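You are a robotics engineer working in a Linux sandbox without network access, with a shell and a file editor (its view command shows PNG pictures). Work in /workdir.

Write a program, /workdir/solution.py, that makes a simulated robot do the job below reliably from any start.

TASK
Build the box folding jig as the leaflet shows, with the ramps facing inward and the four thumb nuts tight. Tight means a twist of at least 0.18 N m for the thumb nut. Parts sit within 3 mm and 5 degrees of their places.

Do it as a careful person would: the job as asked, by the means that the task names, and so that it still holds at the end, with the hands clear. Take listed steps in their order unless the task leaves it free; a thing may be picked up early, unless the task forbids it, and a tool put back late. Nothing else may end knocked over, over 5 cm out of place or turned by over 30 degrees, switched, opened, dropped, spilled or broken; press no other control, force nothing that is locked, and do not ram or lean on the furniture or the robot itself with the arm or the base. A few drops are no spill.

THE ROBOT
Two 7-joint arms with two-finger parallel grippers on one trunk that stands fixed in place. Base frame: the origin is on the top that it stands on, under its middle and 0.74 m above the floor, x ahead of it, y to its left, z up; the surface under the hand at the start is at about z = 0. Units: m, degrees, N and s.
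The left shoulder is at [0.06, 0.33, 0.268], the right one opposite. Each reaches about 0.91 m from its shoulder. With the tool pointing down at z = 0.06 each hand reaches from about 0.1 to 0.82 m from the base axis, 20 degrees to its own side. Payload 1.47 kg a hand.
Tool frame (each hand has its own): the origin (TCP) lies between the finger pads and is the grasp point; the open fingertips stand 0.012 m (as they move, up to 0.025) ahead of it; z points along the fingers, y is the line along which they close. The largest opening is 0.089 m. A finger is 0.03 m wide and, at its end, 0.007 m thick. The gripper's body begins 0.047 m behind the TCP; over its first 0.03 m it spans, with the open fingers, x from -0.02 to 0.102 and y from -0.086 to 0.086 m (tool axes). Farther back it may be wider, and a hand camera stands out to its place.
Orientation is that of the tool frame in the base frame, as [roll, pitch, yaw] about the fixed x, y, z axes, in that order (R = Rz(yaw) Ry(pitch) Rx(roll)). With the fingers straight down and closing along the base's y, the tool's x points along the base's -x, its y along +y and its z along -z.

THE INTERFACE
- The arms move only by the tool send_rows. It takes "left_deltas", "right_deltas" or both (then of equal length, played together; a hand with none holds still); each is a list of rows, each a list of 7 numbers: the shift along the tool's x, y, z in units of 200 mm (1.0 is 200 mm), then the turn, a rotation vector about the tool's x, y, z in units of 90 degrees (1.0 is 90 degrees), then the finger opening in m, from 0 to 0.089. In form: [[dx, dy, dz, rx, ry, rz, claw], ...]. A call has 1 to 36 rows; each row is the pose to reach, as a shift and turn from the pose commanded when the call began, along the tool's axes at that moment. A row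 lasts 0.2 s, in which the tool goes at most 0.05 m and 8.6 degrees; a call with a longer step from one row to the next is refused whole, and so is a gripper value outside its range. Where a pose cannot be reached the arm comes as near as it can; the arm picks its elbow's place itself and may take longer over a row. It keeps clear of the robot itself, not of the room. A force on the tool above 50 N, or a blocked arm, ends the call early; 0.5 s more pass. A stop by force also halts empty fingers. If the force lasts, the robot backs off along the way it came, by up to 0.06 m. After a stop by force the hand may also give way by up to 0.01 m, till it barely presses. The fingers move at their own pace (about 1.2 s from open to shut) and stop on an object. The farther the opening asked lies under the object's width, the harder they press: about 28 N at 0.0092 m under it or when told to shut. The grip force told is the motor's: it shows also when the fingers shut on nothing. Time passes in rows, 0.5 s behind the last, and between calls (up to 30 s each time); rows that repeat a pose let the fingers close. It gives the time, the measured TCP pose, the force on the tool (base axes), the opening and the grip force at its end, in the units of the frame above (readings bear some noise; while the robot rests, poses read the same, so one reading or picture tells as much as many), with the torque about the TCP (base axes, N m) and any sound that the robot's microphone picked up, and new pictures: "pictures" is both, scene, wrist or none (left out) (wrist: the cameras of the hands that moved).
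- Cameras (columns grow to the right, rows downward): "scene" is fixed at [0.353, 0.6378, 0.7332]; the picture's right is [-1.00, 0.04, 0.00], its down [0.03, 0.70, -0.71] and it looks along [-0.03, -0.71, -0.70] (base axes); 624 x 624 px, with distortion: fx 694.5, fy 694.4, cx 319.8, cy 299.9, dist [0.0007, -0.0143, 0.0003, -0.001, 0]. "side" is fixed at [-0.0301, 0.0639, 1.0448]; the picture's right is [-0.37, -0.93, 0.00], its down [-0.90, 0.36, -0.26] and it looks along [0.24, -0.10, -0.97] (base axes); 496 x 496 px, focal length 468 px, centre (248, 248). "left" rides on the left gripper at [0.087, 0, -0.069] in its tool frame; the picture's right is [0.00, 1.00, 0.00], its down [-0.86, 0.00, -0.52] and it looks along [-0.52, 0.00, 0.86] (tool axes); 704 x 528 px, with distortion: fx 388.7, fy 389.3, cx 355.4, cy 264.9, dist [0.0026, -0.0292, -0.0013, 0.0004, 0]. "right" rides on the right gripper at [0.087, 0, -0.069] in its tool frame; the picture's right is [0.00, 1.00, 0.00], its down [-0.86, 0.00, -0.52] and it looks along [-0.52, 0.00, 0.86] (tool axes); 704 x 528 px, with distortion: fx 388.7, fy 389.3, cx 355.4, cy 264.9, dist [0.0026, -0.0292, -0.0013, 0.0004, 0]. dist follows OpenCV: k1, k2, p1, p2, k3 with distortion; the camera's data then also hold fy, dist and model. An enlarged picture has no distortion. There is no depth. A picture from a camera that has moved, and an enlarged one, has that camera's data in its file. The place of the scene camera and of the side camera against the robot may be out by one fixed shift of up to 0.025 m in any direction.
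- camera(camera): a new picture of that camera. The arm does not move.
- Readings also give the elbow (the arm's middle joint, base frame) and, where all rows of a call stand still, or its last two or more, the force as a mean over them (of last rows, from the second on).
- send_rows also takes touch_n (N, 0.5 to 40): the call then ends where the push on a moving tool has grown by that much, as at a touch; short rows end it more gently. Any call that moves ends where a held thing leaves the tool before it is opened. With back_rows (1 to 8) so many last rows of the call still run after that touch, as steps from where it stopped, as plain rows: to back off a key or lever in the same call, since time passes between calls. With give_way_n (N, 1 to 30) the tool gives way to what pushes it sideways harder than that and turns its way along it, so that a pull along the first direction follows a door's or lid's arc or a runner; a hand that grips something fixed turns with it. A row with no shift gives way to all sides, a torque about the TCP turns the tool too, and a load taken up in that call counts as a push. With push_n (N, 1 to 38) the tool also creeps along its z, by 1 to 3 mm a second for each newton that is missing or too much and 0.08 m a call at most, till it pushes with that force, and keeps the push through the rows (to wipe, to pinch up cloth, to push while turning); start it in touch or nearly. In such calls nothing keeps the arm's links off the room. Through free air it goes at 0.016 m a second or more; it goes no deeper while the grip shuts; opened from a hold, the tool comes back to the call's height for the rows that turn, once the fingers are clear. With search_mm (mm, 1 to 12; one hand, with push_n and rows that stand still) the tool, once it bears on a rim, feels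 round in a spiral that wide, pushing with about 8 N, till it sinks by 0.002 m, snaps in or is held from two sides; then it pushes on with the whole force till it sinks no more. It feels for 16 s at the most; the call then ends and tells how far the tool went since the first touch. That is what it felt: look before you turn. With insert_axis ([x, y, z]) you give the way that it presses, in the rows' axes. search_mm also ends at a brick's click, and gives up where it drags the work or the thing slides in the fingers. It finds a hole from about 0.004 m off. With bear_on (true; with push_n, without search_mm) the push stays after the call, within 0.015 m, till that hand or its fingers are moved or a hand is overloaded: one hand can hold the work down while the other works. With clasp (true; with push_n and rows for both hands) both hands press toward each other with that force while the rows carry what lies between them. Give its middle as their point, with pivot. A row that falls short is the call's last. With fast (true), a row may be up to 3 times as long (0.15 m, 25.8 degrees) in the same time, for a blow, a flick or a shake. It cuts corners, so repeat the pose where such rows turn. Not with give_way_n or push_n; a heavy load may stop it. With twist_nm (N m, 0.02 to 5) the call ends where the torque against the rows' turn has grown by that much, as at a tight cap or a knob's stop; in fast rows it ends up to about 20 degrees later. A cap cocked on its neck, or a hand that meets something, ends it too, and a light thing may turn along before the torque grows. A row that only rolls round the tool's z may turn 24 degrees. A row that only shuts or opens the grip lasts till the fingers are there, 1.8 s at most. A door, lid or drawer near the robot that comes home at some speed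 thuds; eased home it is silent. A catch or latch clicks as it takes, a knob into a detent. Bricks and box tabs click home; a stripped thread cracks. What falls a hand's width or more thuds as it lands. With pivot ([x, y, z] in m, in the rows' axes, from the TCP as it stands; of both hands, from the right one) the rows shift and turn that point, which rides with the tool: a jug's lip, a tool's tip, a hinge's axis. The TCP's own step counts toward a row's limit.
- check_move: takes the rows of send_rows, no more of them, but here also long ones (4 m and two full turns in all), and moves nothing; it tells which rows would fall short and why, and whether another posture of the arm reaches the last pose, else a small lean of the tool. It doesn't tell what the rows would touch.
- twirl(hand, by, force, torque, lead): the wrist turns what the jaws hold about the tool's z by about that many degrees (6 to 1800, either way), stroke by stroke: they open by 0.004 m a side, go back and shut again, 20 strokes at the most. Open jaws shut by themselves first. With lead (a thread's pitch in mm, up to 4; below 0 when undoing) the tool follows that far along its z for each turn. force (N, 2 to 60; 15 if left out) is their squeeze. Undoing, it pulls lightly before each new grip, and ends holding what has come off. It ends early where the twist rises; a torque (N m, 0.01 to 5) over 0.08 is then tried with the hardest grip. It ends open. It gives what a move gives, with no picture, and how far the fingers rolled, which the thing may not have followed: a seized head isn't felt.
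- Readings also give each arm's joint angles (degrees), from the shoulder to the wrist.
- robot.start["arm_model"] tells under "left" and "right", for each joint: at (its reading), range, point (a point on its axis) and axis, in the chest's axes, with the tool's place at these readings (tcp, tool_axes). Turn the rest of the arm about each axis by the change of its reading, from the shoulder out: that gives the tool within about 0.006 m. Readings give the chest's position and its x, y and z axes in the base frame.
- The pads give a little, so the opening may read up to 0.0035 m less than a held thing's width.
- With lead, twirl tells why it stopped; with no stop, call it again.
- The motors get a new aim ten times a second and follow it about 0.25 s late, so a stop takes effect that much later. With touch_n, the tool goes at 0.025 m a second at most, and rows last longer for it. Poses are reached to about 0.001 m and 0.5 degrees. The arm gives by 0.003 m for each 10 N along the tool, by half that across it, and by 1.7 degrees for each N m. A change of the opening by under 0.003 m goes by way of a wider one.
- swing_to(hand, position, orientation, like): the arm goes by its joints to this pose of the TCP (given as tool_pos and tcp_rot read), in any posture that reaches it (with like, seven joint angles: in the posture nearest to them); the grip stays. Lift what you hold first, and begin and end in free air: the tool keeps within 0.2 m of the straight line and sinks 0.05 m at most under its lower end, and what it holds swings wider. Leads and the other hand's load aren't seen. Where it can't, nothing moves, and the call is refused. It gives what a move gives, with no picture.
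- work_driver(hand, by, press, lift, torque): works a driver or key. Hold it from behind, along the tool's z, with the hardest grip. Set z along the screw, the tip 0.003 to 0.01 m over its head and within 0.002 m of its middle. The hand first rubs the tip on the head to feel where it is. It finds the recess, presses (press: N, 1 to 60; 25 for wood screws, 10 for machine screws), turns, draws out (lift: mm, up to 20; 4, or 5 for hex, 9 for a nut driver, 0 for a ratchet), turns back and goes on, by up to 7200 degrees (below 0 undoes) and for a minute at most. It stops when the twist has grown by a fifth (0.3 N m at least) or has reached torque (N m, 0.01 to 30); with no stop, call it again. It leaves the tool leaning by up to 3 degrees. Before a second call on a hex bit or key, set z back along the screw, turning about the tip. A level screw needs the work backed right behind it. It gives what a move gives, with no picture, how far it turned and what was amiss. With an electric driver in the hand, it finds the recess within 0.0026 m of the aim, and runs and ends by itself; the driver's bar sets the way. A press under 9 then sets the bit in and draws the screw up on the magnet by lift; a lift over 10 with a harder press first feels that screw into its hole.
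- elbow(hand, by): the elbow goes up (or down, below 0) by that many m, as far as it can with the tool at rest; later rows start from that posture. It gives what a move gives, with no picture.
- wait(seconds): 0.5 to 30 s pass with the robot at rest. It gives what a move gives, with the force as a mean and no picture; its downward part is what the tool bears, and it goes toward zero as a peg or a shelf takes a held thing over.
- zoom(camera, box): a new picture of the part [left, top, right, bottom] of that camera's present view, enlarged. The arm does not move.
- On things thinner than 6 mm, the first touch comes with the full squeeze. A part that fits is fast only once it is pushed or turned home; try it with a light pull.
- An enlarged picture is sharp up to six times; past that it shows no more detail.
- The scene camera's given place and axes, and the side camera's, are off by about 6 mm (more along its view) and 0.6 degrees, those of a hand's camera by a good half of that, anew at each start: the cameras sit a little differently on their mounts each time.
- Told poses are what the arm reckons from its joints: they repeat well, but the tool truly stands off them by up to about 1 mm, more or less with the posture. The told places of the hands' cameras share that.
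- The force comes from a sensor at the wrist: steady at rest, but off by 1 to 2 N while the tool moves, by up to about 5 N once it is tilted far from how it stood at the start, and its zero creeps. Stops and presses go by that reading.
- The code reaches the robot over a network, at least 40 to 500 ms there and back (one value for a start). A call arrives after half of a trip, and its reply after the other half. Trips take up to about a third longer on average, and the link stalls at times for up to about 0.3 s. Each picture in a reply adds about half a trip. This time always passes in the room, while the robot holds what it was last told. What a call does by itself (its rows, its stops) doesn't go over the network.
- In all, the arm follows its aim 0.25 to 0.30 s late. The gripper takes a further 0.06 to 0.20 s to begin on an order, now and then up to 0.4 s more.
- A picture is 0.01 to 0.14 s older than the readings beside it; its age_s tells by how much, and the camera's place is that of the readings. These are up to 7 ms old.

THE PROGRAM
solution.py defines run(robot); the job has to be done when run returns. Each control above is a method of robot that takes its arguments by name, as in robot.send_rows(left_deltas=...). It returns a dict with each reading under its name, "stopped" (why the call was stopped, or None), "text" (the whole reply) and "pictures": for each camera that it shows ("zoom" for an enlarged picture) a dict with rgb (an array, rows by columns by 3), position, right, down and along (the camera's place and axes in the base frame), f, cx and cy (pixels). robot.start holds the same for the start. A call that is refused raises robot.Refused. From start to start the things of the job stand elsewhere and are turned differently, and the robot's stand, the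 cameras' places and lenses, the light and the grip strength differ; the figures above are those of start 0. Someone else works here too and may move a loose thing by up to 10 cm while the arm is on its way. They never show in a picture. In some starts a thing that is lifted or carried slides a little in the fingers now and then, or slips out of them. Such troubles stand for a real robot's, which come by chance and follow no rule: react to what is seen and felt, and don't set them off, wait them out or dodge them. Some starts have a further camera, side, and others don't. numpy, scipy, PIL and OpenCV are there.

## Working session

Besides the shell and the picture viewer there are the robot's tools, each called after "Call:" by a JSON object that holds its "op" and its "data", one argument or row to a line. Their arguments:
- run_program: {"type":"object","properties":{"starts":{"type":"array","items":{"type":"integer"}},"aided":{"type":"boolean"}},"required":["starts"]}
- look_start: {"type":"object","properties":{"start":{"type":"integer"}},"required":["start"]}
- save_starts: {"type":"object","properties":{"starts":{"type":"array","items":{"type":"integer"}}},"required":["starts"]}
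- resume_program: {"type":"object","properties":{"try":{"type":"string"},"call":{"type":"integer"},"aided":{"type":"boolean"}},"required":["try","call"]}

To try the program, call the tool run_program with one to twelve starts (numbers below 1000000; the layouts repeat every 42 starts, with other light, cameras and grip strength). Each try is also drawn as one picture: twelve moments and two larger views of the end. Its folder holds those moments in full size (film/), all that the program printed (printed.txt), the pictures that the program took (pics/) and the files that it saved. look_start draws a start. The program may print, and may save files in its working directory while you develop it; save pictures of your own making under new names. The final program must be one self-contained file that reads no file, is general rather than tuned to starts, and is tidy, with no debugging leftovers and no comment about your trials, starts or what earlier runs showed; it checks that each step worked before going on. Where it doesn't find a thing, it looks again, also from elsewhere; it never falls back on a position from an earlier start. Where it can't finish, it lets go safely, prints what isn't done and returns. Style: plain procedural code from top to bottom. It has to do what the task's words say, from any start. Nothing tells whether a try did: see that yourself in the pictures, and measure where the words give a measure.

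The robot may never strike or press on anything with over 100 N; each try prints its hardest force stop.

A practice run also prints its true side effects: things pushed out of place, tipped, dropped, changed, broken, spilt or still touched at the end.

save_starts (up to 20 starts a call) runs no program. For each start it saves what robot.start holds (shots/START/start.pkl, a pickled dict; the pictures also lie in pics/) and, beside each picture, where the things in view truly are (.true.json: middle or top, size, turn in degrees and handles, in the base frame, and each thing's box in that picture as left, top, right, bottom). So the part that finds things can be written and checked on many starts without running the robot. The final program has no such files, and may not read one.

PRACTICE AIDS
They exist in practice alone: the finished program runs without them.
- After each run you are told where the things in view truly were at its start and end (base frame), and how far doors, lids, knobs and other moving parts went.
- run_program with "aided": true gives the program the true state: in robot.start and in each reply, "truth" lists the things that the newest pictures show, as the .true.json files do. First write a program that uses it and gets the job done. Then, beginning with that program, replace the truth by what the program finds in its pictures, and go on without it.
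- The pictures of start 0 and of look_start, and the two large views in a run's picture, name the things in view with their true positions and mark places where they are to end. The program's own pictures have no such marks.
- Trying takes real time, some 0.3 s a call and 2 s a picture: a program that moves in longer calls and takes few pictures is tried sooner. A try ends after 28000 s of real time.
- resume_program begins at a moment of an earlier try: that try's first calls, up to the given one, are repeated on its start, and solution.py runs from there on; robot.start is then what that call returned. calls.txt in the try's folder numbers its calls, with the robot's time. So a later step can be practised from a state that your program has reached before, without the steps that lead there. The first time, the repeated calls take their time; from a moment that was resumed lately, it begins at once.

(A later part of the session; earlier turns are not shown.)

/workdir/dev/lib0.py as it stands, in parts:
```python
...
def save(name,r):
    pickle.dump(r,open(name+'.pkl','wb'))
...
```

View /tmp/m213.png

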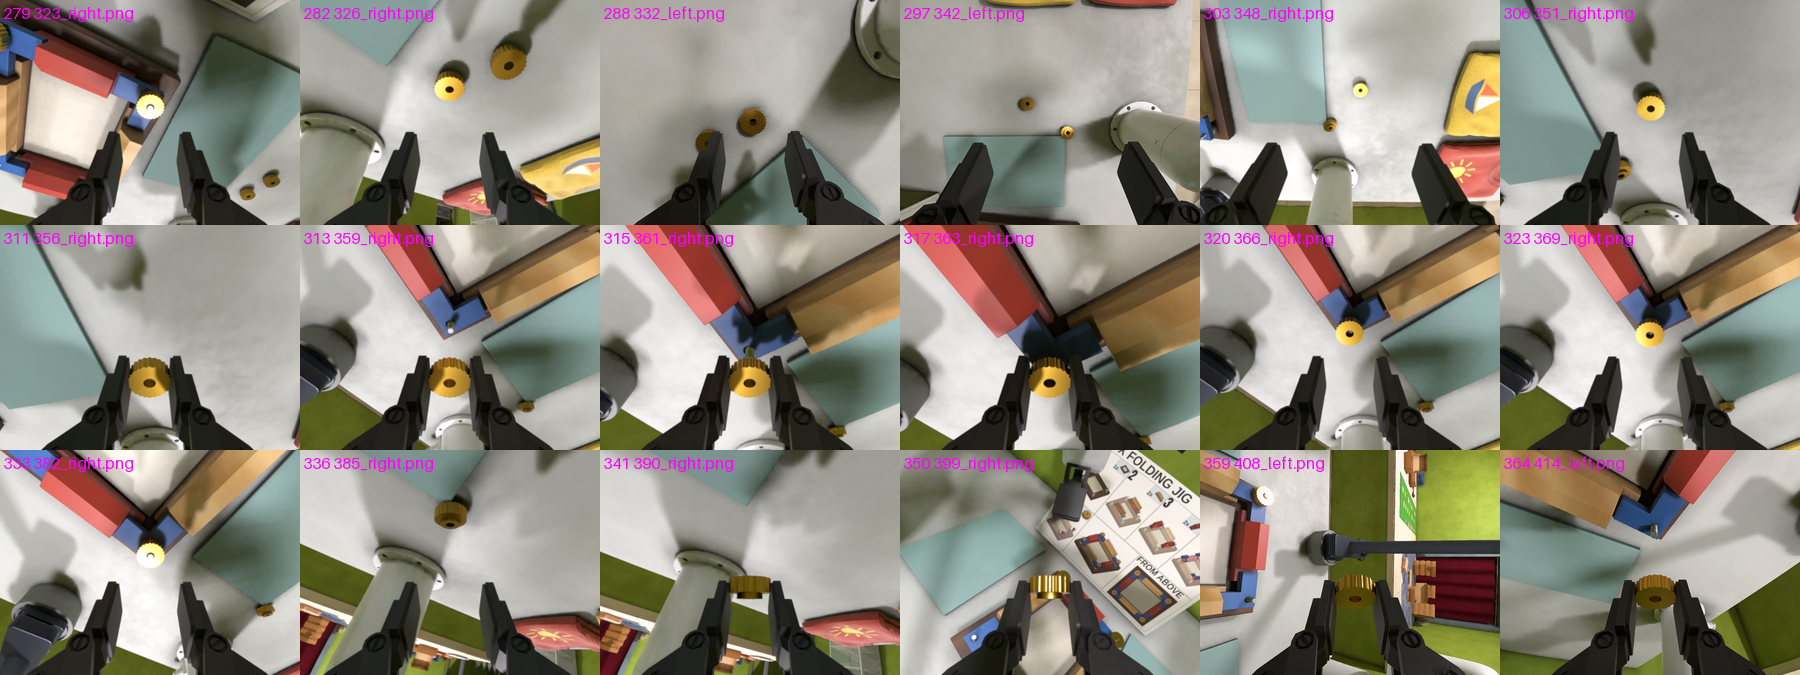

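View /tmp/m223.png

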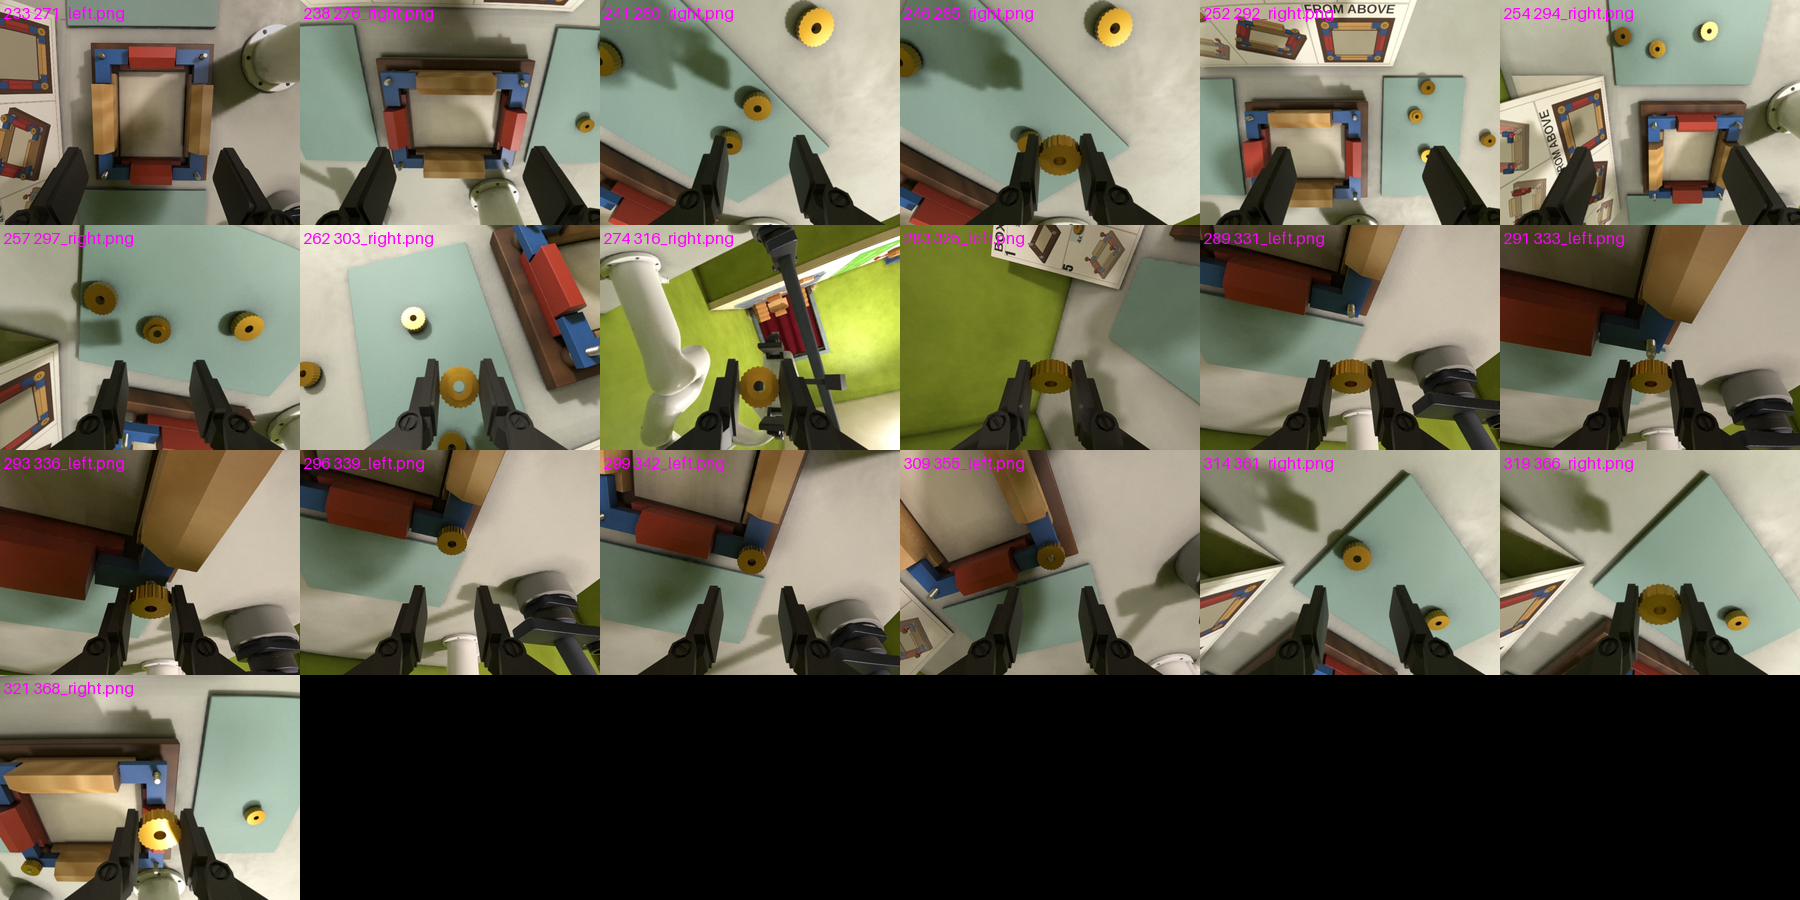

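```bash
cd /workdir && cat > /tmp/sheet.py <<'E'
import sys,glob,os
from PIL import Image,ImageDraw
def sheet(items,out,cols=8,w=240):
    h=w*3//4; W=Image.new('RGB',(cols*w,len(items)*h))
    for r,(run,a,b) in enumerate(items):
        run='runs/'+run
        calls=[l.split() for l in open(run+'/calls.txt')]; cams=[int(c[0]) for c in calls if c[3]=='camera']
        fs=sorted([f for f in glob.glob(run+'/pics/*.png') if not os.path.basename(f).startswith('000')],key=lambda f:int(os.path.basename(f).split('_')[0]))
        sel=[(c,f) for c,f in zip(cams,fs) if a<=c<=b][:cols]
        for i,(c,f) in enumerate(sel):
            im=Image.open(f).convert('RGB').resize((w,h),Image.LANCZOS); ImageDraw.Draw(im).text((3,3),'%s: %d'%(run[-3:],c),fill=(255,0,255),font_size=16); W.paste(im,(i*w,r*h))
    W.save(out)
sheet([('041_start210',286,312),('041_start213',80,108),('041_start221',80,115),('041_start223',100,136),('041_start233',120,146),('040_start217',224,250)],'/tmp/a.png')
sheet([('040_start228',34,70),('040_start228',176,212),('040_start228',280,345),('040_start231',176,232),('040_start235',55,100),('040_start251',113,152)],'/tmp/b.png')
E
python3 /tmp/sheet.py
```

```text
(no output)
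```

View /tmp/a.png

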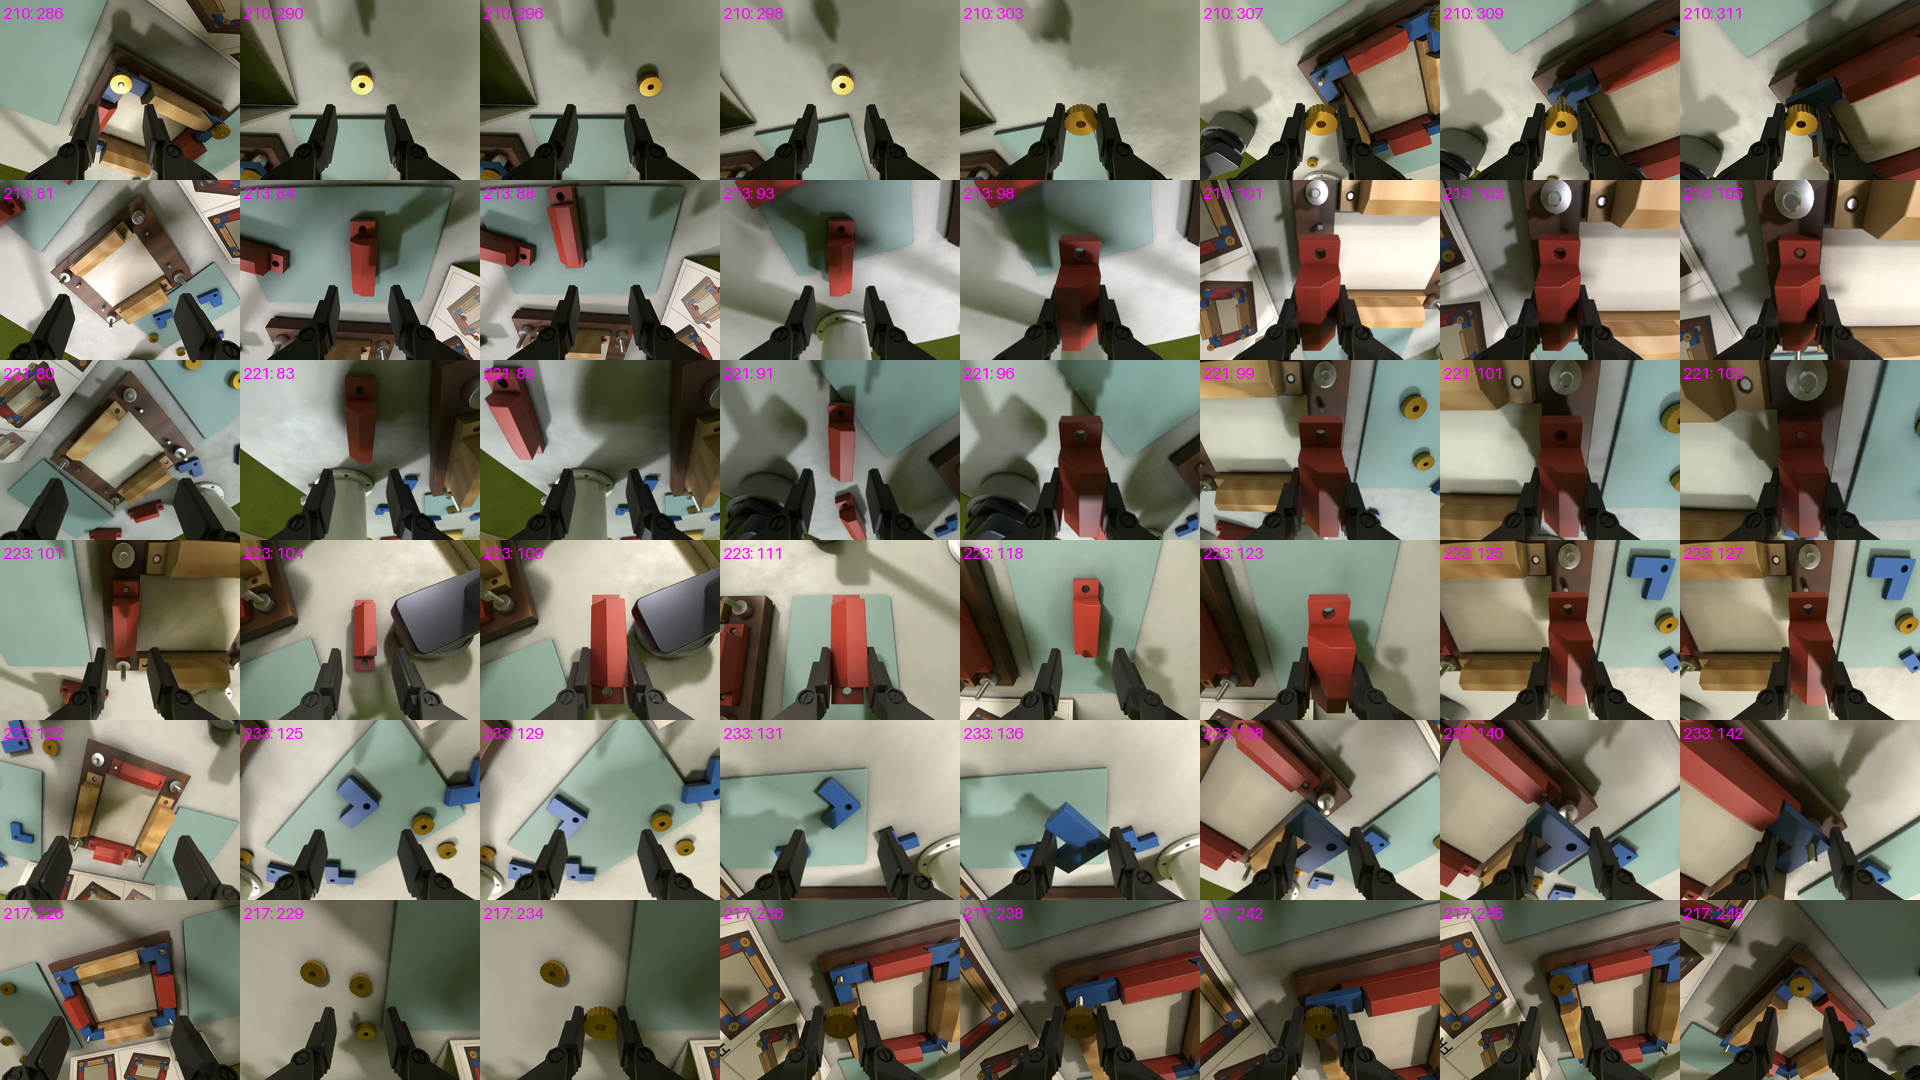

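View /tmp/b.png

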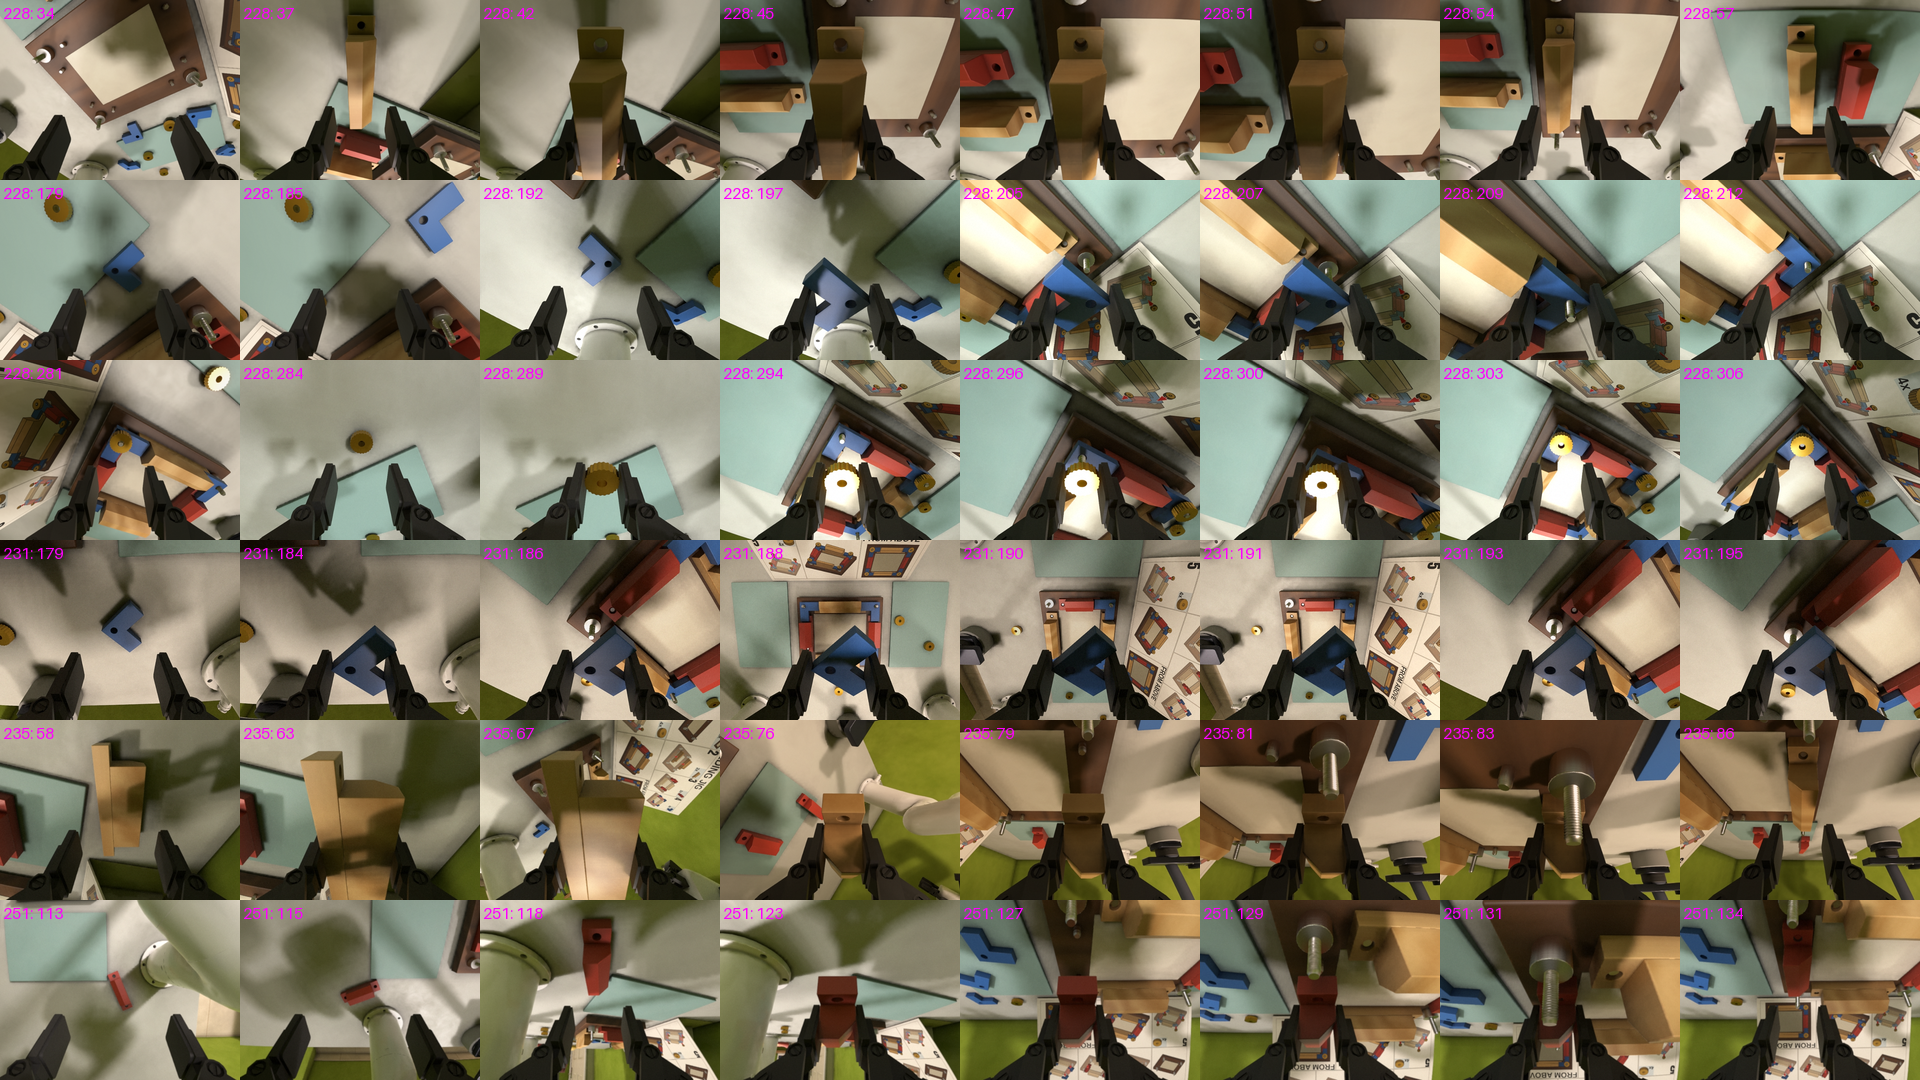

